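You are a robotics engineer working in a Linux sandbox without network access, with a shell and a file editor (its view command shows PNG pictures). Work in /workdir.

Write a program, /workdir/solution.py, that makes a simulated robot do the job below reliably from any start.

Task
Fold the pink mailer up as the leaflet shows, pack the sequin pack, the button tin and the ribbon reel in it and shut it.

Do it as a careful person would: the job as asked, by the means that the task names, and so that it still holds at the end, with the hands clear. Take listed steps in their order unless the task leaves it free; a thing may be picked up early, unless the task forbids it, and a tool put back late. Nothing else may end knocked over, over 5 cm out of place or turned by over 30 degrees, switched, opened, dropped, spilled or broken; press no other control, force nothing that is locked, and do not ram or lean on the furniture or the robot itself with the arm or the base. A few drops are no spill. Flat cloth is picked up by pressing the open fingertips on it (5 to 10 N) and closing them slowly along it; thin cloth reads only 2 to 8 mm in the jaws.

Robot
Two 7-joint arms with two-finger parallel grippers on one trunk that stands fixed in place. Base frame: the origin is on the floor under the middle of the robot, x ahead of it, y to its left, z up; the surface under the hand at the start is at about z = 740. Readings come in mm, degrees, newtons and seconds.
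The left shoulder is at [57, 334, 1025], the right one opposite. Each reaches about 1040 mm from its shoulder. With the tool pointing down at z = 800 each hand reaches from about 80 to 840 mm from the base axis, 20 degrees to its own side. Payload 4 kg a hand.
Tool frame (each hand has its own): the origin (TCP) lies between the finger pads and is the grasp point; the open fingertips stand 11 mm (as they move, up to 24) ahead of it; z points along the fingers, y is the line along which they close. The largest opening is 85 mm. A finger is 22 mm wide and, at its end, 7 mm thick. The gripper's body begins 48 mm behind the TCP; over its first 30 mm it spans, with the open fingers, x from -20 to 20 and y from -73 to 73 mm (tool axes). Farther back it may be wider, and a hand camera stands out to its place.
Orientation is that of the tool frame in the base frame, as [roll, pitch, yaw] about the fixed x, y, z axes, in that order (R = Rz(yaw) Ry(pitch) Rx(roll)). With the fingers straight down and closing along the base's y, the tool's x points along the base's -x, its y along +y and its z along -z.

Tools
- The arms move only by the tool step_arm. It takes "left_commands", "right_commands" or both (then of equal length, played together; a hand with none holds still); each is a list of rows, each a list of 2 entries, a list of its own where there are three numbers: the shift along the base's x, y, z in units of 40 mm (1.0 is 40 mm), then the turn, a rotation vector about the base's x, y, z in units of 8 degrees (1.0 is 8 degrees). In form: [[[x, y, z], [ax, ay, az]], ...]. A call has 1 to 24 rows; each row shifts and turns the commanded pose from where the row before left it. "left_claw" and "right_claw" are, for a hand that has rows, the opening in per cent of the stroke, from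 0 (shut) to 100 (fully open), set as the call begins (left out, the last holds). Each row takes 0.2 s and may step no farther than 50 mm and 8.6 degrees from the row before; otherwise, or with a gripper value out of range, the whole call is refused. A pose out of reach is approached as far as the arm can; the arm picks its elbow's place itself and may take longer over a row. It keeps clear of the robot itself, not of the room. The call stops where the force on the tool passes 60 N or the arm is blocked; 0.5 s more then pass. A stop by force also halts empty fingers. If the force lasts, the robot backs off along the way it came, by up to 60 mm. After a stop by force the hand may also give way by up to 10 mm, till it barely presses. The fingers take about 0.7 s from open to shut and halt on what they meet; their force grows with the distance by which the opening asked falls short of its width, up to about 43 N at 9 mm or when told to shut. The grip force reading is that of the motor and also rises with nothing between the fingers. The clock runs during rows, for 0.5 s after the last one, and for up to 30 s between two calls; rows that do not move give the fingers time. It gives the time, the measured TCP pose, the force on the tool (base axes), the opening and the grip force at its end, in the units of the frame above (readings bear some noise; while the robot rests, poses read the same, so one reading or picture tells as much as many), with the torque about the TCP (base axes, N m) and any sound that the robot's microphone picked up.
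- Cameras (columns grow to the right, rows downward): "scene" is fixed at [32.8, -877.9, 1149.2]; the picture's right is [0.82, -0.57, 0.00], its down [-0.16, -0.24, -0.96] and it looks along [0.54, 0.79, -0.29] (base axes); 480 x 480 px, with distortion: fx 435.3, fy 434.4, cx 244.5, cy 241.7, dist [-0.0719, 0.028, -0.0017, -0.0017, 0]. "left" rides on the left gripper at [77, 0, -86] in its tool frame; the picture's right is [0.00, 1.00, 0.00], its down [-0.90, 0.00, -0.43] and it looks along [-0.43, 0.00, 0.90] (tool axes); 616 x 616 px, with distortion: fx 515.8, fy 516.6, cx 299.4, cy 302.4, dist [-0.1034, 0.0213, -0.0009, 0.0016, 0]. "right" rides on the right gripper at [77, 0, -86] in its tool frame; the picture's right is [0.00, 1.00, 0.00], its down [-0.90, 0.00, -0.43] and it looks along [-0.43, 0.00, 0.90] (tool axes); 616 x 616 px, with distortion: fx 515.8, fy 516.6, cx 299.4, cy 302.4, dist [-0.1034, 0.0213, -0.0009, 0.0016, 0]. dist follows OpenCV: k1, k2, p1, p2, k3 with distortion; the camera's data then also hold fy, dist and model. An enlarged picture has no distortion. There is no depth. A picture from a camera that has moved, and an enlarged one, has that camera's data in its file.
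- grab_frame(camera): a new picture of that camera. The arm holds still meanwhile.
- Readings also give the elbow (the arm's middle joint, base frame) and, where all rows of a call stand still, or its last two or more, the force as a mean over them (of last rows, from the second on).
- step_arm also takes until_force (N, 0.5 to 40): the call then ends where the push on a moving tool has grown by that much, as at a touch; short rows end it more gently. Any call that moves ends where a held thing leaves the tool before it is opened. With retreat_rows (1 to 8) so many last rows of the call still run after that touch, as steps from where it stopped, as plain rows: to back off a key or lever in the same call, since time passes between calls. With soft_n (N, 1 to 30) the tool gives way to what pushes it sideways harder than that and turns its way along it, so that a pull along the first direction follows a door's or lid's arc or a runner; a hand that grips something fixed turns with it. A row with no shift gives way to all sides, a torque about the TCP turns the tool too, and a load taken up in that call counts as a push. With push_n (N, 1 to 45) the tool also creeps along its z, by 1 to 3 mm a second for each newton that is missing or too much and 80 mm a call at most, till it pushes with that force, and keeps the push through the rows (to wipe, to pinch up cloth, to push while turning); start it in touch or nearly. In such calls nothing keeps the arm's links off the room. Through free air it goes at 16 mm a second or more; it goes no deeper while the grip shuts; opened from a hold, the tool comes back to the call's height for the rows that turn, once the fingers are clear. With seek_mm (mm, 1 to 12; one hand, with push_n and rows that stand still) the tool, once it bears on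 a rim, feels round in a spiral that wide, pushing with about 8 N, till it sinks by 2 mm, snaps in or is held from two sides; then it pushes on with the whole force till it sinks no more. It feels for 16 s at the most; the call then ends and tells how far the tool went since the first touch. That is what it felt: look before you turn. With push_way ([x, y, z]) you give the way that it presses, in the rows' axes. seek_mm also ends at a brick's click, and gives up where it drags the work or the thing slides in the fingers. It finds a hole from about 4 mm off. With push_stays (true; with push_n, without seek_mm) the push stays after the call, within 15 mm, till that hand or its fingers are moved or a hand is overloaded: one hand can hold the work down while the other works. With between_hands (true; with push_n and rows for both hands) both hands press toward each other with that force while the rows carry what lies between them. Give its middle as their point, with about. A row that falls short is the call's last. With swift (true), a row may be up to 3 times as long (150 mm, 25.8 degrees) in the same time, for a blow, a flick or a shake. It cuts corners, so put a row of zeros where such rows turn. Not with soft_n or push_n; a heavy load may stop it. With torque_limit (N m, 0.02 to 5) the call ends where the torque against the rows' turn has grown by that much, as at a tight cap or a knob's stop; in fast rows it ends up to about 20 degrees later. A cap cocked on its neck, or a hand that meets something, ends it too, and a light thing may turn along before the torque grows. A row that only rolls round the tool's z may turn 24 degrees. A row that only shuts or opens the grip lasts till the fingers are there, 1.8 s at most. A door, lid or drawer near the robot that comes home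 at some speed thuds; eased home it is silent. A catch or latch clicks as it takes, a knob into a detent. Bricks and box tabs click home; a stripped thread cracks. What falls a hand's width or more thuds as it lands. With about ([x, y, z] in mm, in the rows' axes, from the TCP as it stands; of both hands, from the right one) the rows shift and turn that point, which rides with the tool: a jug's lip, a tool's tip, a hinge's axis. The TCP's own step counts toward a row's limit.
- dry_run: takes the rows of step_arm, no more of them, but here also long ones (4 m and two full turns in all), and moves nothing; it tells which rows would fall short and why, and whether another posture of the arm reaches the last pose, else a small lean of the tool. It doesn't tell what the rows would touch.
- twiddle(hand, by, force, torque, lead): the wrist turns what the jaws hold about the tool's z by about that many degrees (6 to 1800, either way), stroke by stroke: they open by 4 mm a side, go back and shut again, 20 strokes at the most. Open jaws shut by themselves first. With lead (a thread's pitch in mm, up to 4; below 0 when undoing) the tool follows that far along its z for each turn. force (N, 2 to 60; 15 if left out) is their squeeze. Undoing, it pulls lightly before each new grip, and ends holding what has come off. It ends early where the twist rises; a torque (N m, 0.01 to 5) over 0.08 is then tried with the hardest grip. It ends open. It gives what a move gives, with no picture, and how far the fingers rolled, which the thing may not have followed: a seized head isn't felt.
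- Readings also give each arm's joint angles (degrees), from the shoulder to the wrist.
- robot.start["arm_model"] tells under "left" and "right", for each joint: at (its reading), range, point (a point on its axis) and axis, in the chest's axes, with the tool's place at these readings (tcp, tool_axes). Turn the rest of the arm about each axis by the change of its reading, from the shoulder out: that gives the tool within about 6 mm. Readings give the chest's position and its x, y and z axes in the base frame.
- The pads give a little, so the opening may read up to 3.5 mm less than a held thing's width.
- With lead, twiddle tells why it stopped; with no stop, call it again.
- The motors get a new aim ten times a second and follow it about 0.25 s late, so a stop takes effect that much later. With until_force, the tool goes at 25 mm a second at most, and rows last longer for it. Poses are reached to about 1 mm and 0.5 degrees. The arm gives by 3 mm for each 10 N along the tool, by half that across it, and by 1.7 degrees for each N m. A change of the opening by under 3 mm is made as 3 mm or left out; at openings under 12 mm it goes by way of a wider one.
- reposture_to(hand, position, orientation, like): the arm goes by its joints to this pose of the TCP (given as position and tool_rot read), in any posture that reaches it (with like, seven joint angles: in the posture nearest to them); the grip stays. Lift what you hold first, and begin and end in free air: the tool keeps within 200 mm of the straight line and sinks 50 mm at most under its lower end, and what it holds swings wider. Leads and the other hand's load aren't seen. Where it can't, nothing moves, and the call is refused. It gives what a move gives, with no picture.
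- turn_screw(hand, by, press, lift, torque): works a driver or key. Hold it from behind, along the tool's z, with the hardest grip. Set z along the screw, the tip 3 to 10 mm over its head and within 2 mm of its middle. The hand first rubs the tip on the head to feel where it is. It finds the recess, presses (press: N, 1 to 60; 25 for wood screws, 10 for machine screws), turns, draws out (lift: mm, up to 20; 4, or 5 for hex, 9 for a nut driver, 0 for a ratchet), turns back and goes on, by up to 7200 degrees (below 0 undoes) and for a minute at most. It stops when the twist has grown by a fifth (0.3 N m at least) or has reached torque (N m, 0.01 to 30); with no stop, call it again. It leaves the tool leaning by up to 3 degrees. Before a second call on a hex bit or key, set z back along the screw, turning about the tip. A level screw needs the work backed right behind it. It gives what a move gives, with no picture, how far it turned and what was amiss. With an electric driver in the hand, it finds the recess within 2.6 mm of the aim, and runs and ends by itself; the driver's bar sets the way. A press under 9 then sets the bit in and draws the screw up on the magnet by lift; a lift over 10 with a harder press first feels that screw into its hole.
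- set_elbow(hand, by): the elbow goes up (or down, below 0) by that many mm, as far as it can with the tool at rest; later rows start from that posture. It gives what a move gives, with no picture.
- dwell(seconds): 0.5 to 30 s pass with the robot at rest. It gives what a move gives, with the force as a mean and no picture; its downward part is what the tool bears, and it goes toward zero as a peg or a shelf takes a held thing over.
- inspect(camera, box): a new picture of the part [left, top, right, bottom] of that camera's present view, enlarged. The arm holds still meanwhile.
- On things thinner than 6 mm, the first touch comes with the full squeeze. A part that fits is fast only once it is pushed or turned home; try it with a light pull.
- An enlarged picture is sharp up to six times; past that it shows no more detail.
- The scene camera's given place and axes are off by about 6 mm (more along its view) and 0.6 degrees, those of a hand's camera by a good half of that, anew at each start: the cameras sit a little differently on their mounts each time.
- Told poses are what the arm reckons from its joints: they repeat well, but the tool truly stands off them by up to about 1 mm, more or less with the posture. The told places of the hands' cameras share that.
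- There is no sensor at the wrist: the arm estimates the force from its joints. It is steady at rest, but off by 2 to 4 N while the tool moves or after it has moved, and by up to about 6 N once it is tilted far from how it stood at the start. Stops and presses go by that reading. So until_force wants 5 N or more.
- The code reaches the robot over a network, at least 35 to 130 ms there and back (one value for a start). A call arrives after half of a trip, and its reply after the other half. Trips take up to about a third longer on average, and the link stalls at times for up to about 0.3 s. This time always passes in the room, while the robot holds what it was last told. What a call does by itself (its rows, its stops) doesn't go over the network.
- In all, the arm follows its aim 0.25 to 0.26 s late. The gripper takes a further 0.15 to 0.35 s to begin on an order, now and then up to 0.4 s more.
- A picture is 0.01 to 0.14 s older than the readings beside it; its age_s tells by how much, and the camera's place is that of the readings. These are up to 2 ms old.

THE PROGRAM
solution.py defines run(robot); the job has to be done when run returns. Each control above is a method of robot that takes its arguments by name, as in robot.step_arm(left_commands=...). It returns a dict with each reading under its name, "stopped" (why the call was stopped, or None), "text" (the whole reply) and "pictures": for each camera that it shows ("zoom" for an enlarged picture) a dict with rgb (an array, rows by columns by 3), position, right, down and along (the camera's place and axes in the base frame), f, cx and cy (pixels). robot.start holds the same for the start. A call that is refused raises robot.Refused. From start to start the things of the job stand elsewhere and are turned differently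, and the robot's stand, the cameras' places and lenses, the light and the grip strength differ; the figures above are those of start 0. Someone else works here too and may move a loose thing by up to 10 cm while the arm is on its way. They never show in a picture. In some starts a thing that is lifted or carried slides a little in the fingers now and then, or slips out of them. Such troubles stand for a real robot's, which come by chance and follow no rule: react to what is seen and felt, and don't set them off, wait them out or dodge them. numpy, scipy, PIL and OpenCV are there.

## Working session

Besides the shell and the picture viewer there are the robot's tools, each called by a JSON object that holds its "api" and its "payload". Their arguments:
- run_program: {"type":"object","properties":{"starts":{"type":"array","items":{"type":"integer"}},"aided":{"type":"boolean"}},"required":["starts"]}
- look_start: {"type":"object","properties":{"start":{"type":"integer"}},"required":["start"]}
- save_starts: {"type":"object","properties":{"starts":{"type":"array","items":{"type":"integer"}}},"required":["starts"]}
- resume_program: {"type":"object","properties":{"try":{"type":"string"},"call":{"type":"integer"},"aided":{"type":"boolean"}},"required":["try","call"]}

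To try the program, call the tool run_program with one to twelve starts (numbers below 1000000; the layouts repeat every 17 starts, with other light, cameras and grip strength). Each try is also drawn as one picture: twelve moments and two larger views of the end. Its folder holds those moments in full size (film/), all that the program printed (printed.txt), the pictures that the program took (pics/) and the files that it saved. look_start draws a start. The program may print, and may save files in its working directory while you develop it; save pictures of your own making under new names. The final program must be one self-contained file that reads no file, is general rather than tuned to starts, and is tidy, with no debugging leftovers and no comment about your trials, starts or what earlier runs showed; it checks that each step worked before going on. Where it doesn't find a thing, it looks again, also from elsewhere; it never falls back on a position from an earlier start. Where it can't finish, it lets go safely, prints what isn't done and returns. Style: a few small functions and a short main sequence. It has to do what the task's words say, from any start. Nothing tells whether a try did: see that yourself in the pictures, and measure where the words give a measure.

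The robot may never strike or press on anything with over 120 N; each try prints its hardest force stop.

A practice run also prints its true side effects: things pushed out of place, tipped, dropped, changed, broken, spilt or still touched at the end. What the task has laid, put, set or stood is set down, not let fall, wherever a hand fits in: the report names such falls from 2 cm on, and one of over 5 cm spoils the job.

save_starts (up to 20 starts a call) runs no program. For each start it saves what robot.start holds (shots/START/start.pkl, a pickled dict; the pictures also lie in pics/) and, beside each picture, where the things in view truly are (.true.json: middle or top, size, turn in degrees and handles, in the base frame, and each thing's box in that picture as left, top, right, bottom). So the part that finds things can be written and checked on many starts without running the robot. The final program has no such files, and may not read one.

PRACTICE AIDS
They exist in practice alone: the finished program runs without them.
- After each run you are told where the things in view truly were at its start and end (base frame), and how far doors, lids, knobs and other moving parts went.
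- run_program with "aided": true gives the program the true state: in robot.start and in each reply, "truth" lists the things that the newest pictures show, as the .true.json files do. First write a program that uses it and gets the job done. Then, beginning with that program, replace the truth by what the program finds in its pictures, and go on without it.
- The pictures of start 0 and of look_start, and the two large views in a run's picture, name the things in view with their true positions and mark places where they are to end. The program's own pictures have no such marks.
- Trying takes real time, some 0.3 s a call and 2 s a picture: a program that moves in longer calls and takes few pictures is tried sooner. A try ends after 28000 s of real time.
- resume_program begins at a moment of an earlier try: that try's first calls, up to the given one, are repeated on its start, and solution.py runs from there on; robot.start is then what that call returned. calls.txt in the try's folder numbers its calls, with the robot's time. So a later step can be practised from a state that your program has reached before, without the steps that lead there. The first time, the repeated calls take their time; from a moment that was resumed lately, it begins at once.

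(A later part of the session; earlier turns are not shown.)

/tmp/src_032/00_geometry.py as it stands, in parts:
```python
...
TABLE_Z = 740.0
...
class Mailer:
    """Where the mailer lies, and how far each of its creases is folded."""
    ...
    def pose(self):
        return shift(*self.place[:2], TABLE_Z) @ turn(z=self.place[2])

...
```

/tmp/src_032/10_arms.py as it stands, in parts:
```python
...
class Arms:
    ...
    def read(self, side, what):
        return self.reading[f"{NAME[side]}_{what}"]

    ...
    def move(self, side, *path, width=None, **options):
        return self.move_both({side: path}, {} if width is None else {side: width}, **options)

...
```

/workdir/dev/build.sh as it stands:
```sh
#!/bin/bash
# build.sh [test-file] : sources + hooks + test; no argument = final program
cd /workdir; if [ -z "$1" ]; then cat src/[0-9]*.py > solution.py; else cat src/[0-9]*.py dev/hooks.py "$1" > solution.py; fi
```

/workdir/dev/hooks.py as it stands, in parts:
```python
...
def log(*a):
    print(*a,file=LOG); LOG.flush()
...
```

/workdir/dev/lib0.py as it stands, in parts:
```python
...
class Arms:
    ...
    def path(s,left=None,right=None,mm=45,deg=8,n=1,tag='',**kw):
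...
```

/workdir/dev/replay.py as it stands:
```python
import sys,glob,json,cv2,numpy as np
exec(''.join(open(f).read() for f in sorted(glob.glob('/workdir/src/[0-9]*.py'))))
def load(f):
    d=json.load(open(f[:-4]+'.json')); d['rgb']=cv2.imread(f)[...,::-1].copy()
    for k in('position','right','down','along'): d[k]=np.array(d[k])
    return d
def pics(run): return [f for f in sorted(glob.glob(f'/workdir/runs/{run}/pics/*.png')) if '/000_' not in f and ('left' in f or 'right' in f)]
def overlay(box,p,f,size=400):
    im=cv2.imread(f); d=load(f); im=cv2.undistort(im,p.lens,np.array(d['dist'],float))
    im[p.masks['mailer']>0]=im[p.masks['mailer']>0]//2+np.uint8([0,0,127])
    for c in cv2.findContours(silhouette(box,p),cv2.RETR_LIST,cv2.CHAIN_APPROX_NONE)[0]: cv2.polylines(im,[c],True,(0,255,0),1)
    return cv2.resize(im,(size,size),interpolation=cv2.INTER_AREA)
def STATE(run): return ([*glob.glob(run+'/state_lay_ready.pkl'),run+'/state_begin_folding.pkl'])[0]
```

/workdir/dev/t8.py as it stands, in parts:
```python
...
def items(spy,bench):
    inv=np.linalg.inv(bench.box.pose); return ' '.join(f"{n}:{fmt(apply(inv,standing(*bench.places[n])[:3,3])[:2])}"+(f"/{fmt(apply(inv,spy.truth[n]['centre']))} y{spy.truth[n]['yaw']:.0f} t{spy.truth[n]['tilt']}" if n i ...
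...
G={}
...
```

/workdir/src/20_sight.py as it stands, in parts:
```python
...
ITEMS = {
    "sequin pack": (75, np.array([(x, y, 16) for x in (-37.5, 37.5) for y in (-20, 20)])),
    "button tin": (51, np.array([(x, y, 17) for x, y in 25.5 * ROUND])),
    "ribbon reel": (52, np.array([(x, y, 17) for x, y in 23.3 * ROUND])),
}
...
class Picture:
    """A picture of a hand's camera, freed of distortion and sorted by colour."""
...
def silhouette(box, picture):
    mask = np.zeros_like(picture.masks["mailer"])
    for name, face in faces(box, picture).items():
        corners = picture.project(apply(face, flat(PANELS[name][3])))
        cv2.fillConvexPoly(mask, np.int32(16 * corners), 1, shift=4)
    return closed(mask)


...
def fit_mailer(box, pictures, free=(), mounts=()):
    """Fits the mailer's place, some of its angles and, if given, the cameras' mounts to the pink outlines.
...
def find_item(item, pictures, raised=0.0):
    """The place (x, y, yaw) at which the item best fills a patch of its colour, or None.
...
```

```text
truly, parts that move: pink mailer left front ear turns from 90 (shut) to 0 (open) degrees: -0 at the start, -22.8 to 141.7 on the way, 89.5 at the end; pink mailer left wall top turns from 90 (shut) to 0 (open) degrees: 0 at the start, -0.3 to 98.6 on the way, 94 at the end; pink mailer left inner wall turns from 90 (shut) to 0 (open) degrees: 0 at the start, 0 to 108 on the way, 86.3 at the end; pink mailer left outer wall turns from 90 (shut) to 0 (open) degrees: -0 at the start, -0 to 90.5 on the way, 89.6 at the end; pink mailer right front ear turns from 90 (shut) to 0 (open) degrees: -0 at the start, -22.8 to 142.7 on the way, 89.5 at the end; pink mailer right inner wall turns from 90 (shut) to 0 (open) degrees: 0 at the start, 0 to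 110.4 on the way, 89.4 at the end; pink mailer right wall top turns from 90 (shut) to 0 (open) degrees: 0 at the start, -0.4 to 98.5 on the way, 90 at the end; pink mailer front wall turns from 90 (shut) to 0 (open) degrees: 0 at the start, 0 to 144.7 on the way, 89.3 at the end
The mailer is folded, packed and shut.

start 56: the program ran to its end; ended at 715 s after 401 calls; force stops 0; side effects: none; picture: runs/034_start56/film.png
truly, at the start (base frame, mm): pink mailer middle [478.0, -63.0, 741.0], turned -44.0 degrees; sequin pack middle [541.0, 280.0, 748.0], turned -155.0 degrees; pink mailer inside top [481.0, -60.0, 743.0], turned -44.0 degrees; button tin middle [423.0, -355.0, 748.0], turned -60.0 degrees; ribbon reel middle [384.0, -262.0, 748.0], turned 114.0 degrees; pink mailer right front ear middle [503.0, -212.0, 741.0], turned to -0.0 degrees (shut 90.0, open 0.0); pink mailer right wall top middle [596.0, -178.0, 741.0], turned to 0.0 degrees (shut 90.0, open 0.0); pink mailer right inner wall middle [621.0, -202.0, 741.0], turned to 0.0 degrees (shut 90.0, open 0.0); pink mailer right outer wall middle [571.0, -154.0, 741.0], turned to -0.0 degrees (shut 90.0, open 0.0); pink mailer front wall middle [415.0, -128.0, 741.0], turned to 0.0 degrees (shut 90.0, open 0.0); pink mailer left back ear middle [453.0, 85.0, 741.0], turned to 0.0 degrees (shut 90.0, open 0.0); pink mailer left outer wall middle [385.0, 27.0, 741.0], turned to -0.0 degrees (shut 90.0, open 0.0); pink mailer left lid wing middle [524.0, 143.0, 741.0], turned to 0.0 degrees (shut 90.0, open 0.0); pink mailer left wall top middle [359.0, 51.0, 741.0], turned to 0.0 degrees (shut 90.0, open 0.0); pink mailer left inner wall middle [335.0, 75.0, 741.0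], turned to 0.0 degrees (shut 90.0, open 0.0); pink mailer back wall middle [541.0, 2.0, 741.0], turned to -0.0 degrees (shut 90.0, open 0.0)
truly, at the end (base frame, mm): pink mailer right wall top middle [479.0, 23.0, 804.0], turned to 91.4 degrees (shut 90.0, open 0.0); pink mailer left wall top middle [470.0, 213.0, 804.0], turned to 94.0 degrees (shut 90.0, open 0.0); pink mailer right outer wall middle [479.0, 19.0, 773.0], turned to 89.6 degrees (shut 90.0, open 0.0); pink mailer right lid wing middle [479.0, 30.0, 779.0], turned to 89.0 degrees (shut 90.0, open 0.0); pink mailer left outer wall middle [470.0, 216.0, 773.0], turned to 89.6 degrees (shut 90.0, open 0.0); pink mailer left lid wing middle [471.0, 205.0, 779.0], turned to 88.0 degrees (shut 90.0, open 0.0); pink mailer right inner wall middle [479.0, 26.0, 773.0], turned to 88.0 degrees (shut 90.0, open 0.0); pink mailer left inner wall middle [470.0, 209.0, 773.0], turned to 86.3 degrees (shut 90.0, open 0.0); pink mailer left front ear middle [437.0, 211.0, 772.0], turned to 89.5 degrees (shut 90.0, open 0.0); pink mailer lid middle [475.0, 118.0, 802.0], turned to 91.2 degrees (shut 90.0, open 0.0); pink mailer front wall middle [415.0, 115.0, 773.0], turned to 89.3 degrees (shut 90.0, open 0.0); pink mailer tuck flap middle [418.0, 115.0, 772.0], turned to 88.4 degrees (shut 90.0, open 0.0); pink mailer back wall middle [533.0, 120.0, 773.0], turned to 91.1 degrees (shut 90.0, open 0.0)
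truly, parts that move: pink mailer right front ear turns from 90 (shut) to 0 (open) degrees: -0 at the start, -22.2 to 141.9 on the way, 89.5 at the end; pink mailer right wall top turns from 90 (shut) to 0 (open) degrees: 0 at the start, -0.1 to 98.8 on the way, 91.4 at the end; pink mailer right inner wall turns from 90 (shut) to 0 (open) degrees: 0 at the start, 0 to 108.1 on the way, 88 at the end; pink mailer right outer wall turns from 90 (shut) to 0 (open) degrees: -0 at the start, -0.9 to 90.4 on the way, 89.6 at the end; pink mailer front wall turns from 90 (shut) to 0 (open) degrees: 0 at the start, 0 to 144.4 on the way, 89.3 at the end; pink mailer left back ear turns from 90 (shut) to 0 (open) degrees: 0 at the start, -17.9 to 140 on the way, 89.5 at the end; pink mailer left outer wall turns from 90 (shut) to 0 (open) degrees: -0 at the start, -0 to 90.5 on the way, 89.6 at the end; pink mailer left lid wing turns from 90 (shut) to 0 (open) degrees: 0 at the start, -11.1 to 141.6 on the way, 88 at the end
The mailer is folded, packed and shut.

start 57: the program ran to its end; ended at 714 s after 403 calls; force stops 0; side effects: none; picture: runs/034_start57/film.png
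truly, at the start (base frame, mm): pink mailer middle [458.0, 122.0, 741.0], turned -114.0 degrees; sequin pack middle [465.0, 469.0, 748.0], turned 137.0 degrees; pink mailer inside top [461.0, 120.0, 743.0], turned -114.0 degrees; button tin middle [476.0, -306.0, 748.0], turned -144.0 degrees; ribbon reel middle [294.0, -208.0, 748.0], turned 9.0 degrees; pink mailer left inner wall middle [538.0, 305.0, 741.0], turned to 0.0 degrees (shut 90.0, open 0.0); pink mailer left wall top middle [524.0, 273.0, 741.0], turned to 0.0 degrees (shut 90.0, open 0.0); pink mailer left outer wall middle [510.0, 241.0, 741.0], turned to -0.0 degrees (shut 90.0, open 0.0); pink mailer left back ear middle [588.0, 197.0, 741.0], turned to 0.0 degrees (shut 90.0, open 0.0); pink mailer left front ear middle [425.0, 269.0, 741.0], turned to -0.0 degrees (shut 90.0, open 0.0); pink mailer right lid wing middle [579.0, -51.0, 741.0], turned to 0.0 degrees (shut 90.0, open 0.0); pink mailer left lid wing middle [667.0, 151.0, 741.0], turned to 0.0 degrees (shut 90.0, open 0.0); pink mailer right back ear middle [491.0, -25.0, 741.0], turned to 0.0 degrees (shut 90.0, open 0.0); leaflet middle [682.0, -322.0, 873.0], turned -91.0 degrees; pink mailer back wall middle [541.0, 86.0, 741.0], turned to -0.0 degrees (shut 90.0, open 0.0); pink mailer right inner wall middle [378.0, -60.0, 741.0], turned to 0.0 degrees (shut 90.0, open 0.0)
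truly, at the end (base frame, mm): pink mailer right wall top middle [479.0, 64.0, 804.0], turned to 92.1 degrees (shut 90.0, open 0.0); pink mailer left wall top middle [481.0, 254.0, 804.0], turned to 94.1 degrees (shut 90.0, open 0.0); pink mailer right outer wall middle [479.0, 60.0, 773.0], turned to 89.6 degrees (shut 90.0, open 0.0); pink mailer right lid wing middle [480.0, 71.0, 779.0], turned to 89.0 degrees (shut 90.0, open 0.0); pink mailer left outer wall middle [481.0, 257.0, 773.0], turned to 89.6 degrees (shut 90.0, open 0.0); pink mailer right front ear middle [446.0, 64.0, 772.0], turned to 89.5 degrees (shut 90.0, open 0.0); pink mailer right inner wall middle [479.0, 67.0, 773.0], turned to 87.3 degrees (shut 90.0, open 0.0); pink mailer left lid wing middle [481.0, 246.0, 779.0], turned to 88.2 degrees (shut 90.0, open 0.0); pink mailer left front ear middle [448.0, 254.0, 772.0], turned to 89.5 degrees (shut 90.0, open 0.0); pink mailer left inner wall middle [481.0, 251.0, 773.0], turned to 86.0 degrees (shut 90.0, open 0.0); pink mailer lid middle [480.0, 159.0, 802.0], turned to 91.1 degrees (shut 90.0, open 0.0); pink mailer front wall middle [420.0, 159.0, 773.0], turned to 89.2 degrees (shut 90.0, open 0.0); pink mailer tuck flap middle [423.0, 159.0, 772.0], turned to 88.5 degrees (shut 90.0, open 0.0); pink mailer back wall middle [538.0, 158.0, 773.0], turned to 91.1 degrees (shut 90.0, open 0.0); leaflet middle [682.0, -322.0, 873.0], turned -91.0 degrees
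truly, parts that move: pink mailer left inner wall turns from 90 (shut) to 0 (open) degrees: 0 at the start, 0 to 105.2 on the way, 86 at the end; pink mailer left wall top turns from 90 (shut) to 0 (open) degrees: 0 at the start, 0 to 98.8 on the way, 94.1 at the end; pink mailer left outer wall turns from 90 (shut) to 0 (open) degrees: -0 at the start, -0 to 90.4 on the way, 89.6 at the end; pink mailer left back ear turns from 90 (shut) to 0 (open) degrees: 0 at the start, -13.5 to 136.9 on the way, 89.5 at the end; pink mailer left front ear turns from 90 (shut) to 0 (open) degrees: -0 at the start, -24.3 to 142.3 on the way, 89.5 at the end; pink mailer right lid wing turns from 90 (shut) to 0 (open) degrees: 0 at the start, 0 to 152.2 on the way, 89 at the end; pink mailer left lid wing turns from 90 (shut) to 0 (open) degrees: 0 at the start, -11.6 to 142.3 on the way, 88.2 at the end; pink mailer right back ear turns from 90 (shut) to 0 (open) degrees: 0 at the start, -13.5 to 138.2 on the way, 89.5 at the end
The mailer is folded, packed and shut.

start 58: the program ran to its end; ended at 743 s after 416 calls; force stops 0; side effects: none; picture: runs/034_start58/film.png
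truly, at the start (base frame, mm): pink mailer middle [597.0, 58.0, 741.0], turned 128.0 degrees; sequin pack middle [521.0, 323.0, 748.0], turned 134.0 degrees; pink mailer inside top [594.0, 55.0, 743.0], turned 128.0 degrees; button tin middle [483.0, -467.0, 748.0], turned 8.0 degrees; ribbon reel middle [429.0, -342.0, 748.0], turned 82.0 degrees; pink mailer right back ear middle [452.0, 100.0, 741.0], turned to 0.0 degrees (shut 90.0, open 0.0); pink mailer right lid wing middle [387.0, 36.0, 741.0], turned to 0.0 degrees (shut 90.0, open 0.0); pink mailer right outer wall middle [518.0, 161.0, 741.0], turned to -0.0 degrees (shut 90.0, open 0.0); pink mailer right wall top middle [496.0, 189.0, 741.0], turned to 0.0 degrees (shut 90.0, open 0.0); pink mailer back wall middle [525.0, 3.0, 741.0], turned to -0.0 degrees (shut 90.0, open 0.0); pink mailer right inner wall middle [475.0, 216.0, 741.0], turned to 0.0 degrees (shut 90.0, open 0.0); pink mailer left lid wing middle [521.0, -139.0, 741.0], turned to 0.0 degrees (shut 90.0, open 0.0); pink mailer lid middle [455.0, -51.0, 741.0], turned to -0.0 degrees (shut 90.0, open 0.0); pink mailer tuck flap middle [387.0, -103.0, 741.0], turned to -0.0 degrees (shut 90.0, open 0.0); pink mailer right front ear middle [594.0, 208.0, 741.0], turned to -0.0 degrees (shut 90.0, open 0.0); leaflet middle [750.0, -406.0, 873.0], turned -98.0 degrees
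truly, at the end (base frame, mm): pink mailer right wall top middle [456.0, 27.0, 805.0], turned to 90.4 degrees (shut 90.0, open 0.0); pink mailer left wall top middle [476.0, 217.0, 804.0], turned to 93.7 degrees (shut 90.0, open 0.0); pink mailer right outer wall middle [455.0, 24.0, 773.0], turned to 89.6 degrees (shut 90.0, open 0.0); pink mailer right lid wing middle [457.0, 35.0, 779.0], turned to 89.0 degrees (shut 90.0, open 0.0); pink mailer right inner wall middle [456.0, 31.0, 773.0], turned to 89.0 degrees (shut 90.0, open 0.0); pink mailer left outer wall middle [477.0, 220.0, 773.0], turned to 89.6 degrees (shut 90.0, open 0.0); pink mailer left lid wing middle [476.0, 209.0, 779.0], turned to 89.0 degrees (shut 90.0, open 0.0); pink mailer right front ear middle [423.0, 31.0, 772.0], turned to 89.5 degrees (shut 90.0, open 0.0); pink mailer left inner wall middle [476.0, 213.0, 773.0], turned to 85.6 degrees (shut 90.0, open 0.0); pink mailer lid middle [466.0, 122.0, 802.0], turned to 91.1 degrees (shut 90.0, open 0.0); pink mailer back wall middle [524.0, 116.0, 773.0], turned to 91.2 degrees (shut 90.0, open 0.0); pink mailer front wall middle [407.0, 128.0, 773.0], turned to 89.2 degrees (shut 90.0, open 0.0); pink mailer tuck flap middle [410.0, 128.0, 772.0], turned to 88.5 degrees (shut 90.0, open 0.0); leaflet middle [750.0, -406.0, 873.0], turned -98.0 degrees
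truly, parts that move: pink mailer right back ear turns from 90 (shut) to 0 (open) degrees: 0 at the start, -13.8 to 139.5 on the way, 89.5 at the end; pink mailer right lid wing turns from 90 (shut) to 0 (open) degrees: 0 at the start, 0 to 151.6 on the way, 89 at the end; pink mailer right outer wall turns from 90 (shut) to 0 (open) degrees: -0 at the start, -0.7 to 90.4 on the way, 89.6 at the end; pink mailer right wall top turns from 90 (shut) to 0 (open) degrees: 0 at the start, -0.4 to 97.3 on the way, 90.4 at the end; pink mailer back wall turns from 90 (shut) to 0 (open) degrees: -0 at the start, -0 to 91.2 on the way, 91.2 at the end; pink mailer right inner wall turns from 90 (shut) to 0 (open) degrees: 0 at the start, 0 to 108.8 on the way, 89 at the end; pink mailer left lid wing turns from 90 (shut) to 0 (open) degrees: 0 at the start, -11.8 to 138.2 on the way, 89 at the end; pink mailer lid turns from 90 (shut) to 0 (open) degrees: -0 at the start, -3.6 to 91.1 on the way, 91.1 at the end
The mailer is folded, packed and shut.

start 66: the program ran to its end; ended at 802 s after 429 calls; force stops 0; side effects: none; picture: runs/034_start66/film.png
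truly, at the start (base frame, mm): pink mailer middle [530.0, -3.0, 741.0], turned -94.0 degrees; sequin pack middle [460.0, 423.0, 748.0], turned 19.0 degrees; pink mailer inside top [534.0, -4.0, 743.0], turned -94.0 degrees; button tin middle [371.0, -319.0, 748.0], turned 6.0 degrees; ribbon reel middle [487.0, -328.0, 748.0], turned 5.0 degrees; pink mailer right inner wall middle [516.0, -202.0, 741.0], turned to 0.0 degrees (shut 90.0, open 0.0); pink mailer right wall top middle [518.0, -168.0, 741.0], turned to 0.0 degrees (shut 90.0, open 0.0); pink mailer right outer wall middle [521.0, -133.0, 741.0], turned to -0.0 degrees (shut 90.0, open 0.0); pink mailer right front ear middle [432.0, -118.0, 741.0], turned to -0.0 degrees (shut 90.0, open 0.0); pink mailer right back ear middle [610.0, -130.0, 741.0], turned to 0.0 degrees (shut 90.0, open 0.0); pink mailer left inner wall middle [544.0, 195.0, 741.0], turned to 0.0 degrees (shut 90.0, open 0.0); pink mailer left wall top middle [542.0, 161.0, 741.0], turned to 0.0 degrees (shut 90.0, open 0.0); pink mailer left outer wall middle [539.0, 126.0, 741.0], turned to -0.0 degrees (shut 90.0, open 0.0); pink mailer left front ear middle [450.0, 124.0, 741.0], turned to -0.0 degrees (shut 90.0, open 0.0); pink mailer left back ear middle [627.0, 111.0, 741.0], turned to 0.0 degrees (shut 90.0, open 0.0); pink mailer right lid wing middle [702.0, -126.0, 741.0], turned to 0.0 degrees (shut 90.0, open 0.0)
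truly, at the end (base frame, mm): pink mailer right wall top middle [484.0, 22.0, 804.0], turned to 90.7 degrees (shut 90.0, open 0.0); pink mailer left wall top middle [485.0, 212.0, 804.0], turned to 94.2 degrees (shut 90.0, open 0.0); pink mailer right outer wall middle [484.0, 18.0, 773.0], turned to 89.6 degrees (shut 90.0, open 0.0); pink mailer right lid wing middle [484.0, 30.0, 779.0], turned to 89.0 degrees (shut 90.0, open 0.0); pink mailer left outer wall middle [485.0, 215.0, 773.0], turned to 89.6 degrees (shut 90.0, open 0.0); pink mailer right front ear middle [451.0, 22.0, 772.0], turned to 89.5 degrees (shut 90.0, open 0.0); pink mailer right inner wall middle [484.0, 26.0, 773.0], turned to 88.6 degrees (shut 90.0, open 0.0); pink mailer left lid wing middle [485.0, 205.0, 779.0], turned to 88.0 degrees (shut 90.0, open 0.0); pink mailer left inner wall middle [485.0, 209.0, 773.0], turned to 86.1 degrees (shut 90.0, open 0.0); pink mailer lid middle [485.0, 117.0, 802.0], turned to 91.2 degrees (shut 90.0, open 0.0); pink mailer front wall middle [425.0, 117.0, 773.0], turned to 89.3 degrees (shut 90.0, open 0.0); pink mailer tuck flap middle [428.0, 117.0, 772.0], turned to 88.4 degrees (shut 90.0, open 0.0); pink mailer back wall middle [543.0, 117.0, 773.0], turned to 91.1 degrees (shut 90.0, open 0.0); leaflet middle [761.0, -392.0, 873.0], turned -91.0 degrees
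truly, parts that move: pink mailer right inner wall turns from 90 (shut) to 0 (open) degrees: 0 at the start, 0 to 108.4 on the way, 88.6 at the end; pink mailer right wall top turns from 90 (shut) to 0 (open) degrees: 0 at the start, -0.3 to 97.3 on the way, 90.7 at the end; pink mailer right outer wall turns from 90 (shut) to 0 (open) degrees: -0 at the start, -0.2 to 90.4 on the way, 89.6 at the end; pink mailer right front ear turns from 90 (shut) to 0 (open) degrees: -0 at the start, -25.8 to 145 on the way, 89.5 at the end; pink mailer right back ear turns from 90 (shut) to 0 (open) degrees: 0 at the start, -14.1 to 139.3 on the way, 89.5 at the end; pink mailer left inner wall turns from 90 (shut) to 0 (open) degrees: 0 at the start, 0 to 108.8 on the way, 86.1 at the end; pink mailer left wall top turns from 90 (shut) to 0 (open) degrees: 0 at the start, -0.3 to 99.2 on the way, 94.2 at the end; pink mailer left outer wall turns from 90 (shut) to 0 (open) degrees: -0 at the start, -0 to 90.5 on the way, 89.6 at the end
The mailer is folded, packed and shut.
```

View /workdir/runs/034_start51/film.png

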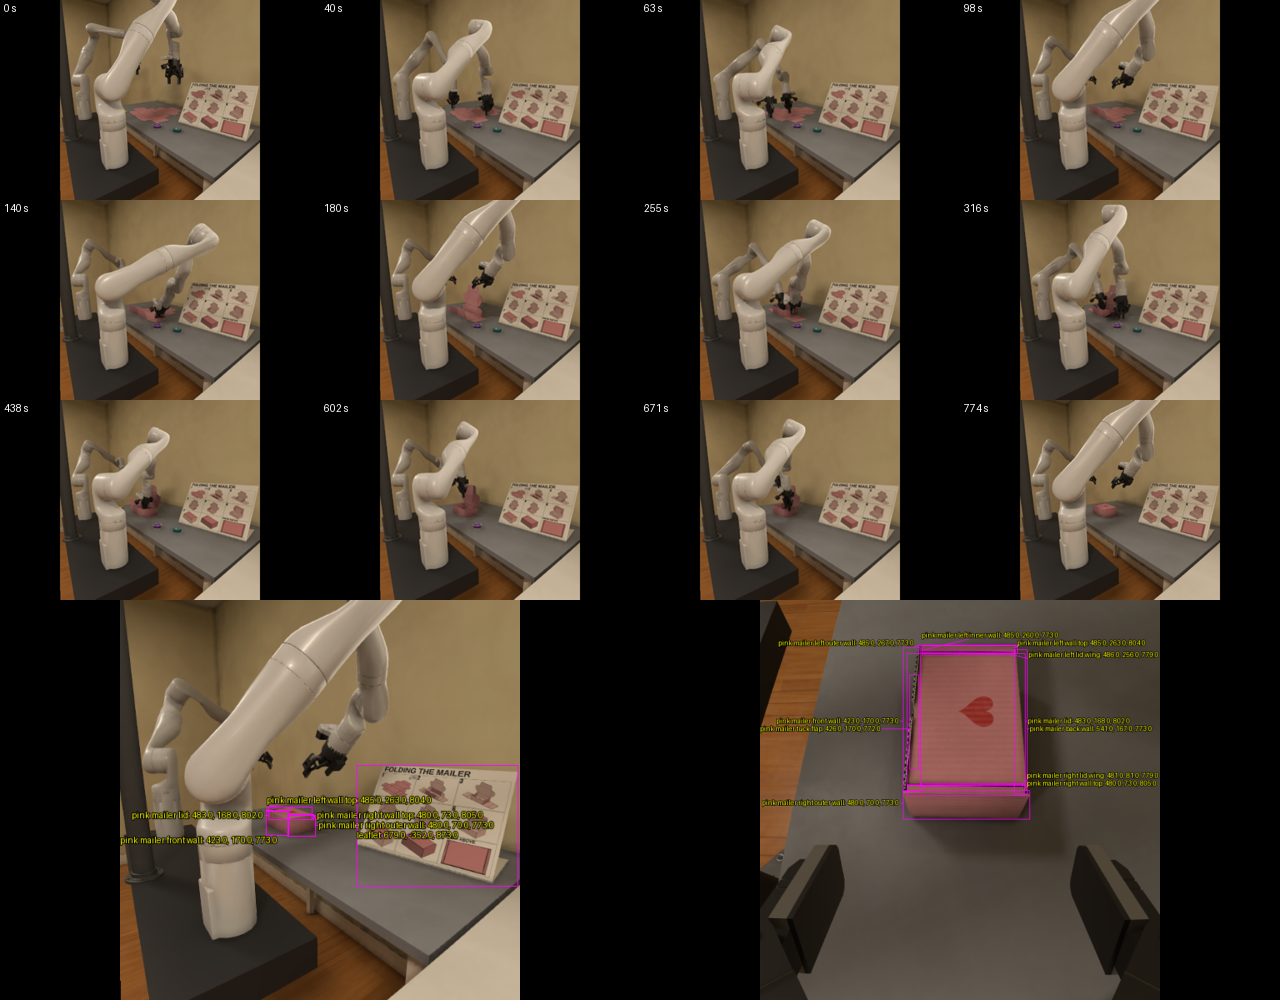

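```bash
cd /workdir; cp solution.py /tmp/solution_034.py; cp -r src /tmp/src_034; for r in runs/034_*; do echo $r $(grep -vc "step_arm$\|grab_frame$\|dwell$\|reposture_to$" $r/calls.txt); done; grep -v "step_arm$\|grab_frame$\|dwell$\|reposture_to$" runs/034_start51/calls.txt | cut -c1-250; ls runs/034_start51/pics | grep png | tr '\n' ' '
```

```text
runs/034_start50 0
runs/034_start51 0
runs/034_start52 0
runs/034_start53 0
runs/034_start54 0
runs/034_start55 0
runs/034_start56 0
runs/034_start57 0
runs/034_start58 0
runs/034_start66 0
000_left.png 000_right.png 000_scene.png 005_left.png 006_right.png 008_left.png 009_right.png 012_left.png 013_right.png 016_left.png 030_left.png 038_left.png 046_right.png 072_right.png 073_left.png 077_left.png 099_left.png 103_left.png 125_left.png 128_left.png 144_left.png 152_right.png 168_right.png 175_right.png 196_right.png 211_right.png 215_right.png 217_right.png 223_right.png 227_right.png 258_left.png 271_left.png 276_left.png 279_left.png 308_left.png 313_right.png 329_left.png 330_left.png 331_right.png 344_left.png 345_left.png 346_right.png 348_right.png 354_left.png 367_left.png 368_left.png 369_right.png 383_left.png 384_left.png 385_right.png 387_right.png 392_left.png 406_left.png 407_left.png 408_right.png 413_left.png 427_left.png 436_left.png 441_right.png 444_right.png 453_right.png 472_left.png 
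```

```bash
cd /workdir; cat > dev/ends.py <<'E'
import sys,glob,cv2,numpy as np,os
rows=[[],[]]
for r in sorted(glob.glob(f'/workdir/runs/{sys.argv[1]}_*'),key=lambda r:int(r.split('start')[1])):
    fs=sorted(glob.glob(r+'/pics/*.png')); n=[int(os.path.basename(f)[:3]) for f in fs]
    k=[i for i in range(2,len(fs)) if n[i]-n[i-2]==2 and 'right' in fs[i]]
    for row,f in zip(rows,(fs[k[-1]] if k else fs[-1],fs[-1])):
        im=cv2.resize(cv2.imread(f)[40:440,110:510],(260,260),interpolation=cv2.INTER_AREA)
        im=np.uint8(np.clip(im*(110/np.median(im)),0,255))
        cv2.putText(im,r.split('start')[1],(4,18),0,.6,(255,255,0),2); row.append(im)
while len(rows[0])%6: [row.append(0*row[0]) for row in rows]
cv2.imwrite('/tmp/o.png',np.vstack([np.hstack(row[i:i+6]) for i in range(0,len(rows[0]),6) for row in rows]))
E
python3 dev/ends.py 034
```

```text
(no output)
```

View /tmp/o.png

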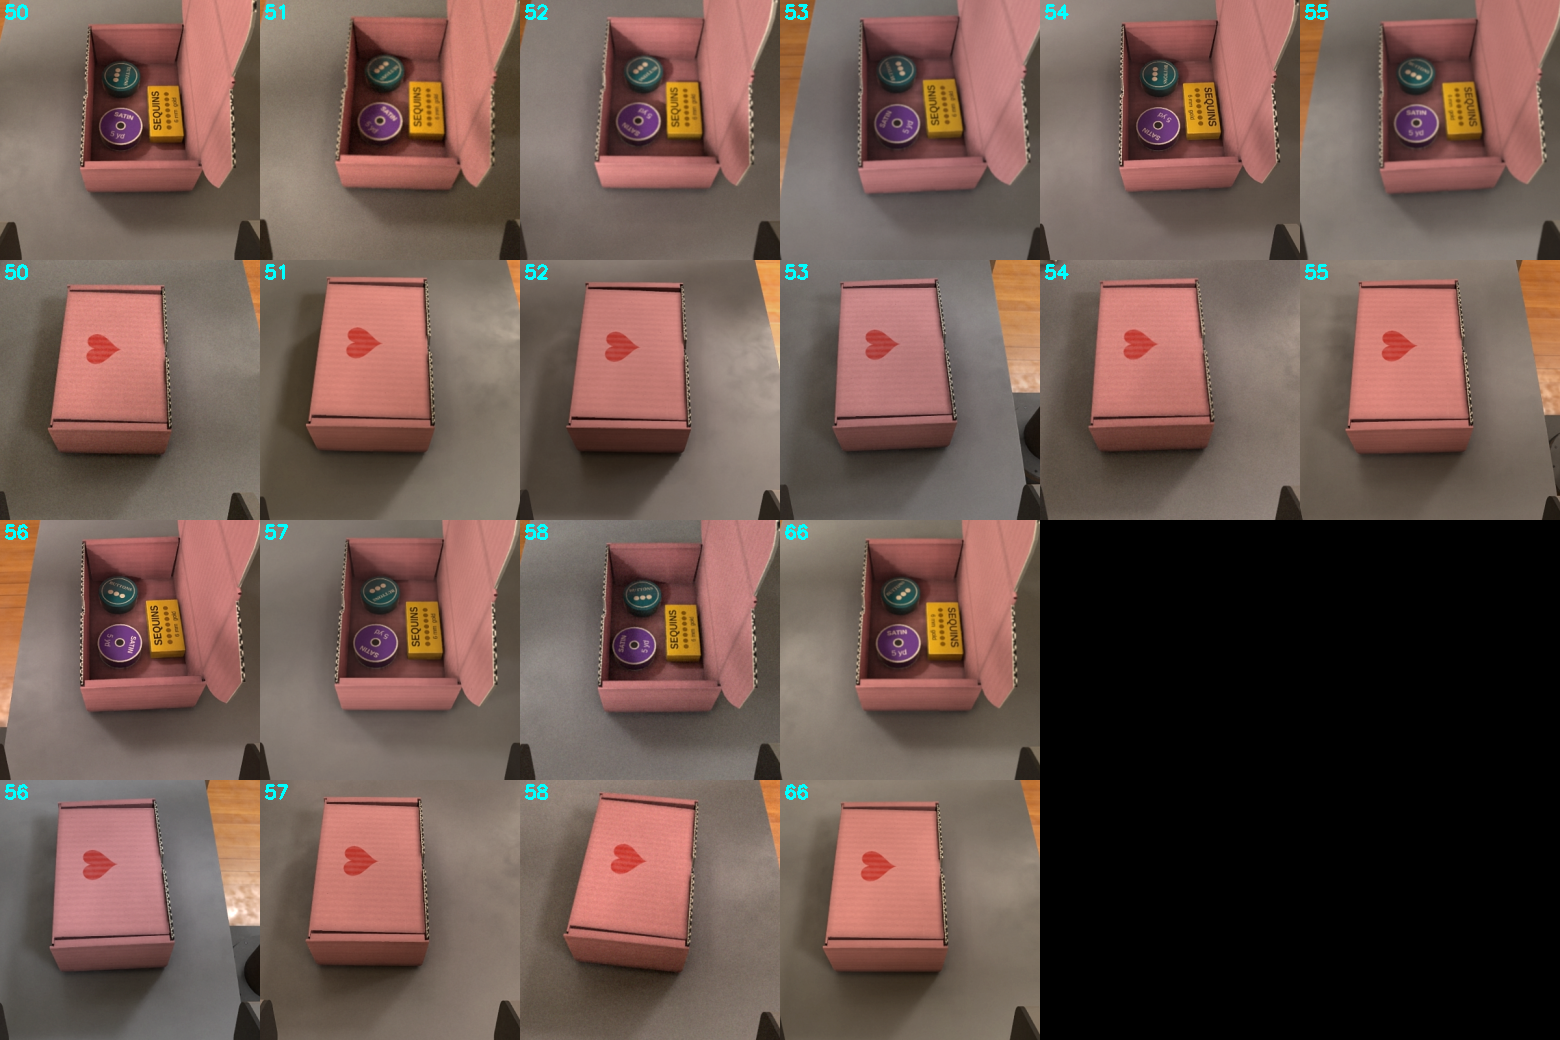

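```bash
cd /workdir; for r in 032_start29 033_start29; do echo == $r; awk '/STAGE pack sequin/{f=1} /STAGE pack button/{f=0} f' runs/$r/log.txt | grep -v "rest\|rise" | cut -c1-170 | head -24; done; for r in runs/03[0-3]_*; do grep -H "left the tool" $r/log.txt | grep "put_in\|make_room" | cut -c1-110; done; sed -n 20,34p runs/033_start40/log.txt | cut -c1-150
```

```text
== 032_start29
STAGE pack sequin pack after call 289
290 pick_up t523 l(-187,-196,60) F-0,1,1 w85.2 
292 pick_up t524 l(-188,-198,30) F-1,2,1 
293 pick_up t526 l(-188,-197,7) F-0,2,1 
294 pick_up t528 l(-188,-198,8) F-1,2,0 w74.0 
295 put_in t534 l(-190,-194,34) F1,2,0  left hand out of reach, approached as far as the arm can: row 12 (row 12: joint 4 at its end (1 is at the shoulder); short by 3.0 
296 put_in t538 l(1,26,63) F-0,2,1  stopped in row 19 (left hand): the held thing left the tool; the commanded pose is now the measured one
299 put_in t542 l(-200,-35,170) F-1,2,-2 
306 look 
  SEEN 476,121,-89 err -1.6,-1.2,0.5
  ITEMS sequin pack:-18,10/-19,12,11 y-90 t0 button tin:304,-208/304,-206,8 y52 t0 ribbon reel:373,-47/373,-47,8 y-156 t0
== 033_start29
STAGE pack sequin pack after call 251
252 pick_up t488 l(-322,-69,59) F-1,2,-1 w85.2 
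254 pick_up t490 l(-322,-69,29) F0,2,0 
255 pick_up t492 l(-322,-69,7) F-0,2,1 
256 pick_up t494 l(-321,-69,8) F-0,2,0 w74.0 
257 put_in t497 l(-215,15,32) F-1,0,0 
258 look 
  SEEN 473,121,-91 err -1.6,-0.1,0.1
259 put_in t501 l(-0,29,21) F-1,2,1 
260 set_down t503 l(0,29,7) F-1,3,1  stopped in row 2 (left hand): the force on the tool changed by as much as was asked; the commanded pose now lies on the row's line, a
261 set_down t504 l(-0,30,6) F-1,2,1 w83.6 
262 set_down t505 l(0,21,34) F-1,1,-1 
265 leave_tray t510 l(-200,-34,169) F0,1,1 
272 look 
  SEEN 474,120,-91 err -1.4,-1.0,0.4
275 shove t534 r(2,-20,141) F-2,-0,-2 w30.0 
276 shove t535 r(2,-20,43) F-1,1,-1 
277 shove t537 r(3,-20,8) F1,1,1 
278 shove t539 r(2,-4,11) F-1,2,-2 
281 leave_tray t544 r(199,-35,170) F-2,0,-2 
287 look 
  SEEN 474,119,-91 err -1.2,-1.3,0.4
  ITEMS sequin pack:-2,32/-1,34,11 y-91 t0 button tin:307,-198/307,-197,8 y52 t0 ribbon reel:373,-36/373,-36,8 y-156 t0
runs/032_start29/log.txt:296 put_in t538 l(1,26,63) F-0,2,1  stopped in row 19 (left hand): the held thing lef
runs/033_start37/log.txt:289 put_in t519 r(215,-19,31) F1,0,0  stopped in row 12 (right hand): the held thing 
runs/033_start42/log.txt:28 make_room t40 r(-259,-138,16) F-1,2,5  stopped in row 11 (right hand): the held th
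runs/033_start42/log.txt:306 put_in t548 r(234,-81,30) F0,-1,3  stopped in row 7 (right hand): the held thing 
21 rest t29 r(211,-11,234) F0,-0,-4 w85.1 
22 rest t30 r(211,-11,234) F0,-0,-4 
23 pin t33 l(23,37,20) F0,2,-0 w0.0 
24 pin t34 l(23,37,3) F-5,-9,31 
25 look 
  SEEN 468,120,-91 err -0.9,-0.2,0.2 F=0/0
26 pry t39 r(31,-146,20) F0,1,-1 w20.0 M470,121,741,-91,0
27 pry t40 r(32,-138,0) F-1,0,2 
28 pry t41 l(22,39,3) F-4,-4,29 r(30,-130,0) F1,-10,5 M472,121,741,-91,0
29 pry t42 r(31,-128,9) F-1,-7,-3 M473,120,742,-91,0 F=8
30 pry t45 l(23,42,4) F-4,-1,27 r(34,-123,7) F3,-7,0 M474,120,743,-91,1 F=11 B=1
31 pry t47 l(22,40,4) F-2,2,24 r(31,-107,31) F-1,-5,-2 M477,120,742,-91,0 F=43
32 raise_front t51 r(48,-27,30) F2,-10,8 M477,120,741,-91,0 F=142 B=0 Lfe=-13 Rfe=-13
33 raise_front t57 F=144 Lfe=-22 Rfe=-22
34 raise_front t59 r(37,-82,41) F-1,0,-1 F=84 Lfe=-9 Rfe=-9
```

{"api": "save_starts", "payload": {"starts": [100,101,102,103,104,105,106,107,108,109,110,111,112,113,114,115,116,117,118,119]}}

```text
shots/100: start.pkl, pics/000_scene.true.json, pics/000_right.true.json, pics/000_left.true.json
shots/101: start.pkl, pics/000_scene.true.json, pics/000_right.true.json, pics/000_left.true.json
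shots/102: start.pkl, pics/000_scene.true.json, pics/000_right.true.json, pics/000_left.true.json
shots/103: start.pkl, pics/000_scene.true.json, pics/000_right.true.json, pics/000_left.true.json
shots/104: start.pkl, pics/000_scene.true.json, pics/000_right.true.json, pics/000_left.true.json
shots/105: start.pkl, pics/000_scene.true.json, pics/000_right.true.json, pics/000_left.true.json
shots/106: start.pkl, pics/000_scene.true.json, pics/000_right.true.json, pics/000_left.true.json
shots/107: start.pkl, pics/000_scene.true.json, pics/000_right.true.json, pics/000_left.true.json
shots/108: start.pkl, pics/000_scene.true.json, pics/000_right.true.json, pics/000_left.true.json
shots/109: start.pkl, pics/000_scene.true.json, pics/000_right.true.json, pics/000_left.true.json
shots/110: start.pkl, pics/000_scene.true.json, pics/000_right.true.json, pics/000_left.true.json
shots/111: start.pkl, pics/000_scene.true.json, pics/000_right.true.json, pics/000_left.true.json
shots/112: start.pkl, pics/000_scene.true.json, pics/000_right.true.json, pics/000_left.true.json
shots/113: start.pkl, pics/000_scene.true.json, pics/000_right.true.json, pics/000_left.true.json
shots/114: start.pkl, pics/000_scene.true.json, pics/000_right.true.json, pics/000_left.true.json
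shots/115: start.pkl, pics/000_scene.true.json, pics/000_right.true.json, pics/000_left.true.json
shots/116: start.pkl, pics/000_scene.true.json, pics/000_right.true.json, pics/000_left.true.json
shots/117: start.pkl, pics/000_scene.true.json, pics/000_right.true.json, pics/000_left.true.json
shots/118: start.pkl, pics/000_scene.true.json, pics/000_right.true.json, pics/000_left.true.json
shots/119: start.pkl, pics/000_scene.true.json, pics/000_right.true.json, pics/000_left.true.json
```

```bash
cd /workdir; cat > dev/vt13.py <<'E'
exec(open('/workdir/dev/replay.py').read())
import pickle,os
for d in sorted(glob.glob('/workdir/shots/*'),key=lambda d:int(d.split('/')[-1])):
    n=int(d.split('/')[-1])
    if not int(sys.argv[1])<=n<=int(sys.argv[2]): continue
    st=pickle.load(open(d+'/start.pkl','rb')); out=[]
    for cam in('left','right'):
        T=json.load(open(f'{d}/pics/000_{cam}.true.json')); T=T if isinstance(T,list) else T.get('things',T)
        T={t['name']:t for t in T} if isinstance(T,list) else T
        p=Picture(st['pictures'][cam],np.zeros(6))
        if 'pink mailer' in T:
            t=T['pink mailer']; c=t.get('middle',t.get('centre')); b=Mailer(c[0],c[1],t.get('turn',t.get('yaw')))
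            sh=fit_mailer(b,[p],mounts=[p.mount]); S=cv2.erode(silhouette(b,p),np.ones((9,9)))*(1-cv2.dilate(p.masks['fingers'],np.ones((15,15))))
            out.append(f"{cam[0]} fit {sh:.2f} fill {(S*p.masks['mailer']).sum()/max(S.sum(),1):.3f}")
        for it in ITEMS:
            if it in T:
                bx=T[it]['box']
                if min(bx)>8 and max(bx)<608:
                    f=find_item(it,[p]); c=T[it].get('middle',T[it].get('centre'))
                    out.append(f"{it.split()[1]} "+('MISS'+str(bx) if f is None else f"{np.hypot(*(f[:2]-c[:2])):.0f}"))
    print(n,' | '.join(out))
E
head -c 500 shots/100/pics/000_left.true.json; echo; python3 dev/vt13.py 100 119
```

```text
{"time_s": 0.0, "things": [{"name": "pink mailer", "centre": [530.0, -3.0, 741.0], "size": [196.0, 118.0, 3.0], "yaw": -94.0, "tilt": 0, "foot_top_z": [740.0, 743.0], "box": [-29, 131, 162, 299]}, {"name": "sequin pack", "centre": [460.0, 423.0, 748.0], "size": [75.0, 40.0, 16.0], "yaw": 19.0, "tilt": 0, "foot_top_z": [740.0, 756.0], "box": [584, 63, 629, 186]}, {"name": "pink mailer inside", "top": [534.0, -4.0, 743.0], "size": [152.0, 91.0], "yaw": -94.0}, {"name": "button tin", "centre": [371Traceback (most recent call last):
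  File "/workdir/dev/vt13.py", line 17, in <module>
    bx=T[it]['box']
       ~~~~~^^^^^^^
KeyError: 'box'
```

```bash
cd /workdir; cat dev/hooks.py; cat dev/resume.txt; grep "STAGE pack" runs/033_start43/log.txt runs/033_start36/log.txt runs/033_start40/log.txt
```

```text
# ================= dev hooks
LOG=open('log.txt','w')
def log(*a):
    print(*a,file=LOG); LOG.flush()
def fmt(v,d=0): return ",".join(f"{x:.{d}f}" for x in v)
np.set_printoptions(suppress=True,precision=1,linewidth=200)
TRUE={'front wall':'front','back wall':'back','lid':'lid','tuck flap':'tuck'}
for _n in ('left','right'):
    TRUE.update({f'{_n} wall top':f'{_n} top',f'{_n} inner wall':f'{_n} inner',f'{_n} outer wall':f'{_n} outer',f'{_n} lid wing':f'{_n} wing',f'{_n} front ear':f'{_n} front ear',f'{_n} back ear':f'{_n} back ear'})
def short(n): return {'front':'F','back':'B','lid':'lid','tuck':'tuck'}.get(n) or n[0].upper()+''.join(w[0] for w in n.split()[1:])
class Spy:
    """wraps the robot: logs calls with the truth"""
    def __init__(s,robot):
        s.robot=robot; s.start=robot.start; s.truth={}; s.fresh={}; s.box=None; s.n=0; s.quiet=False; s.last={}; s.note(robot.start); s.scene=robot.start.get('pictures',{}).get('scene'); s.films=set(); s.film=None
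    def note(s,r):
        s.fresh={t['name']:t for t in r.get('truth',[])}; s.truth.update(s.fresh)
    def angles(s):
        return {v:s.truth['pink mailer '+k]['now'] for k,v in TRUE.items() if 'pink mailer '+k in s.truth}
    def place(s):
        m=s.truth['pink mailer']; x,y,yaw=*m['centre'][:2],m['yaw']
        P=[];Q=[]
        for k,p in (('left outer wall',(-98.2,0)),('right outer wall',(98.2,0)),('front wall',(0,-59)),('back wall',(0,59))):
            t=s.fresh.get('pink mailer '+k)
            if t: P.append(p); Q.append(t['pivot'][:2])
        P.append((0,0));Q.append((x,y))
        def res(v): return np.r_[(apply(shift(v[0],v[1])@turn(z=v[2]),np.c_[P,np.zeros(len(P))])[:,:2]-Q).ravel(),(v[2]-yaw)]
        return least_squares(res,[x,y,yaw]).x
    def state(s):
        out=[]
        m=s.fresh.get('pink mailer')
        if m:
            v=(*m['centre'],m['yaw'],m['tilt'])
            if v!=s.last.get('M'): out.append('M'+fmt(v)); s.last['M']=v
        for k,v in TRUE.items():
            t=s.fresh.get('pink mailer '+k)
            if t and abs(t['now']-s.last.get(v,0))>=1: out.append(f"{short(v)}={t['now']:.0f}"); s.last[v]=t['now']
        return ' '.join(out)
    def __getattr__(s,name):
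        f=getattr(s.robot,name)
        def call(**kw):
            import sys
            r=f(**kw); s.n+=1; s.note(r); s.reply=r
            fr=sys._getframe(1)
            while fr.f_code.co_name in ('call','lead','carry','move','move_both','wait','grip','settle','<listcomp>'): fr=fr.f_back
            tag=f"{s.n} {fr.f_code.co_name}"
            if 'left_position' in r and name not in('grab_frame','inspect'):
                inv=np.linalg.inv(s.box.pose) if s.box else np.eye(4); hs=[]
                for h in ('left','right'):
                    F=np.array(r[h+'_force'])
                    key=np.r_[r[h+'_position'],F/3]; moved=np.abs(key-s.last.get(h,key+9)).max()>2
                    if h+'_commands' in kw or kw.get('hand')==h or moved:
                        s.last[h]=key
                        R=Rotation.from_euler('xyz',r[h+'_tool_rot'],degrees=True).as_matrix(); w=r[h+'_gripper_width']
                        hs.append(f"{h[0]}({fmt(apply(inv,r[h+'_position']+R[:,2]*tip_reach(min(max(w,0),85))))}) F{fmt(inv[:3,:3]@F)}"+(f" w{w:.1f}" if h+'_claw' in kw else ''))
                ex=[l[:160] for l in r['text'].split('\n') if not l.startswith(('left_','right_','time','chest','left joints','right joints','stops so far'))]
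                st=s.state()
                if not s.quiet or ex or st: log(tag,f"t{r['time']:.0f}",*hs,st,*ex)
                if s.film and s.film(fr.f_code.co_name,s.n): s.zoom()
            return r
        return call
    def save(s):
        import pickle
        pickle.dump(dict(place=s.place(),fresh=s.fresh,angles=s.angles(),pic=s.reply['pictures'],reading={k:v for k,v in s.reply.items() if k not in('pictures','truth')}),open(f'look{s.n:03d}.pkl','wb')); log(s.n,'look',s.state())
    def zoom(s,P=(0,0,60),half=190):
        p=s.scene or SCENE
        P=apply(s.box.pose,P); q=P-p['position']; z=q@p['along']; c=np.array([p['f']*(q@p['right'])/z+p['cx'],p['f']*(q@p['down'])/z+p['cy']])
        h=max(half*p['f']/z,40); c=np.clip(c,h,480-h)
        s.note(s.robot.inspect(camera='scene',box=[int(c[0]-h),int(c[1]-h),int(c[0]+h),int(c[1]+h)])); s.n+=1
        st=s.state()
        if st: log(s.n,'zoom',st)
def true_look(arms,box,side=None,*a,**k):
    spy=arms.robot
    if not spy.truth: return
    if side: spy.grab_frame(camera=NAME[side]); spy.save()
    box.place[:]=spy.place(); box.angles.update(spy.angles())
def begin(robot,state=None):
    import pickle,os
    global SCENE
    spy=Spy(robot)
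    s=int(os.getcwd().split('start')[-1]) if 'start' in os.getcwd() else 15
    if spy.scene is None:
        SCENE=pickle.load(open(f'/workdir/shots/{s%17}/start.pkl','rb'))['pictures']['scene']
    arms=Arms(spy)
    for sd in NAME:
        fz=arms.read(sd,'force')[2]
        if fz>15: arms.goal[sd]=shift(z=-18)@arms.goal[sd]
    box=Mailer(*(spy.place() if 'pink mailer' in spy.truth else getattr(robot,'place',(530,0,-90)))); spy.box=box
    return spy,arms,box
real_look=look
runs/033_start43/log.txt:STAGE pack sequin pack after call 253
runs/033_start43/log.txt:STAGE pack button tin after call 290
runs/033_start43/log.txt:STAGE pack ribbon reel after call 327
runs/033_start36/log.txt:STAGE pack sequin pack after call 232
runs/033_start36/log.txt:STAGE pack button tin after call 269
runs/033_start36/log.txt:STAGE pack ribbon reel after call 306
runs/033_start40/log.txt:STAGE pack sequin pack after call 231
runs/033_start40/log.txt:STAGE pack button tin after call 268
runs/033_start40/log.txt:STAGE pack ribbon reel after call 305cat: dev/resume.txt: No such file or directory
```

```bash
cd /workdir; sed -i "s/bx=T\[it\]\['box'\]/bx=T[it].get('box',[0])/" dev/vt13.py; python3 dev/vt13.py 100 119
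cat > dev/drop.py <<'E'

# ---- practice only: let go of an item on its way over the wall
real_carry=carry
def carry(arms,side,item,*path,**o):
    x=G.get('drop',{}).get(item)
    if x is None or path[0][2,3]<TABLE_Z+45 and len(path)<4: return real_carry(arms,side,item,*path,**o)
    del G['drop'][item]
    box=G['bench'].box; inv=np.linalg.inv(box.pose)
    hi=inv@max(path,key=lambda p:p[2,3]); a=hi.copy(); a[0,3]=side*(x+30); b=hi.copy(); b[0,3]=side*(x-60)
    arms.move(side,path[0],box.pose@a,**o); arms.move(side,box.pose@b,width=min(ITEMS[item][0]+10,85),**o)
    log('DROP',item,x); G['dropped']=item
    return False
real_see=see_packed
def see_packed(arms,bench,item):
    try: real_see(arms,bench,item)
    finally: log('  NOW',items(arms.robot,bench))
E
cat dev/t8.py dev/drop.py > dev/t9.py; dev/build.sh dev/t9.py
cat > dev/resume.txt <<'E'
G.update(skip='pack sequin pack',state='/workdir/runs/033_start40/state_pack_sequin_pack.pkl',stop='fold_lid_left',drop={'sequin pack':100,'button tin':100,'ribbon reel':100})
E
```

```text
100 l fit 0.97 fill 0.992 | r fit 0.96 fill 0.994 | reel 4
101 l fit 0.94 fill 0.994 | r fit 0.90 fill 0.991 | reel 3
102 l fit 0.92 fill 0.995 | r fit 0.91 fill 0.983 | tin 2 | reel 1
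103 l fit 0.94 fill 0.996 | r fit 0.97 fill 0.995
104 l fit 0.96 fill 0.999 | pack 2 | r fit 0.93 fill 0.994 | tin 1 | reel 1
105 l fit 0.99 fill 1.000 | r fit 0.90 fill 1.000
106 l fit 0.95 fill 0.995 | r fit 0.96 fill 0.990 | tin 6 | reel MISS[251, 437, 303, 486]
107 l fit 0.99 fill 0.996 | pack 2 | r fit 0.94 fill 0.998 | tin 2
108 l fit 0.91 fill 0.996 | r fit 0.95 fill 0.996
109 l fit 0.88 fill 0.995 | pack 5 | r fit 0.65 fill 1.000 | tin 3
110 l fit 0.98 fill 0.998 | r fit 0.87 fill 0.987 | tin 3
111 l fit 0.96 fill 0.994 | pack 5 | r fit 0.88 fill 0.986 | tin 4 | reel 2
112 l fit 1.00 fill 1.000 | pack 4 | r fit 0.94 fill 1.000
113 l fit 0.95 fill 0.997 | pack 2 | r fit 0.94 fill 0.997 | reel 2
114 l fit 0.97 fill 0.998 | r fit 0.98 fill 0.999 | reel 4
115 l fit 0.95 fill 0.996 | pack 4 | r fit 0.92 fill 0.989 | tin 6 | reel 6
116 l fit 0.99 fill 1.000 | pack 3 | r fit 0.95 fill 1.000 | tin 3
117 l fit 0.94 fill 0.992 | r fit 0.94 fill 0.994 | reel 4
118 l fit 0.96 fill 0.993 | pack 6 | r fit 0.95 fill 0.994 | reel 7
119 l fit 0.92 fill 0.994 | r fit 0.96 fill 0.993 | tin 4 | reel 5
```

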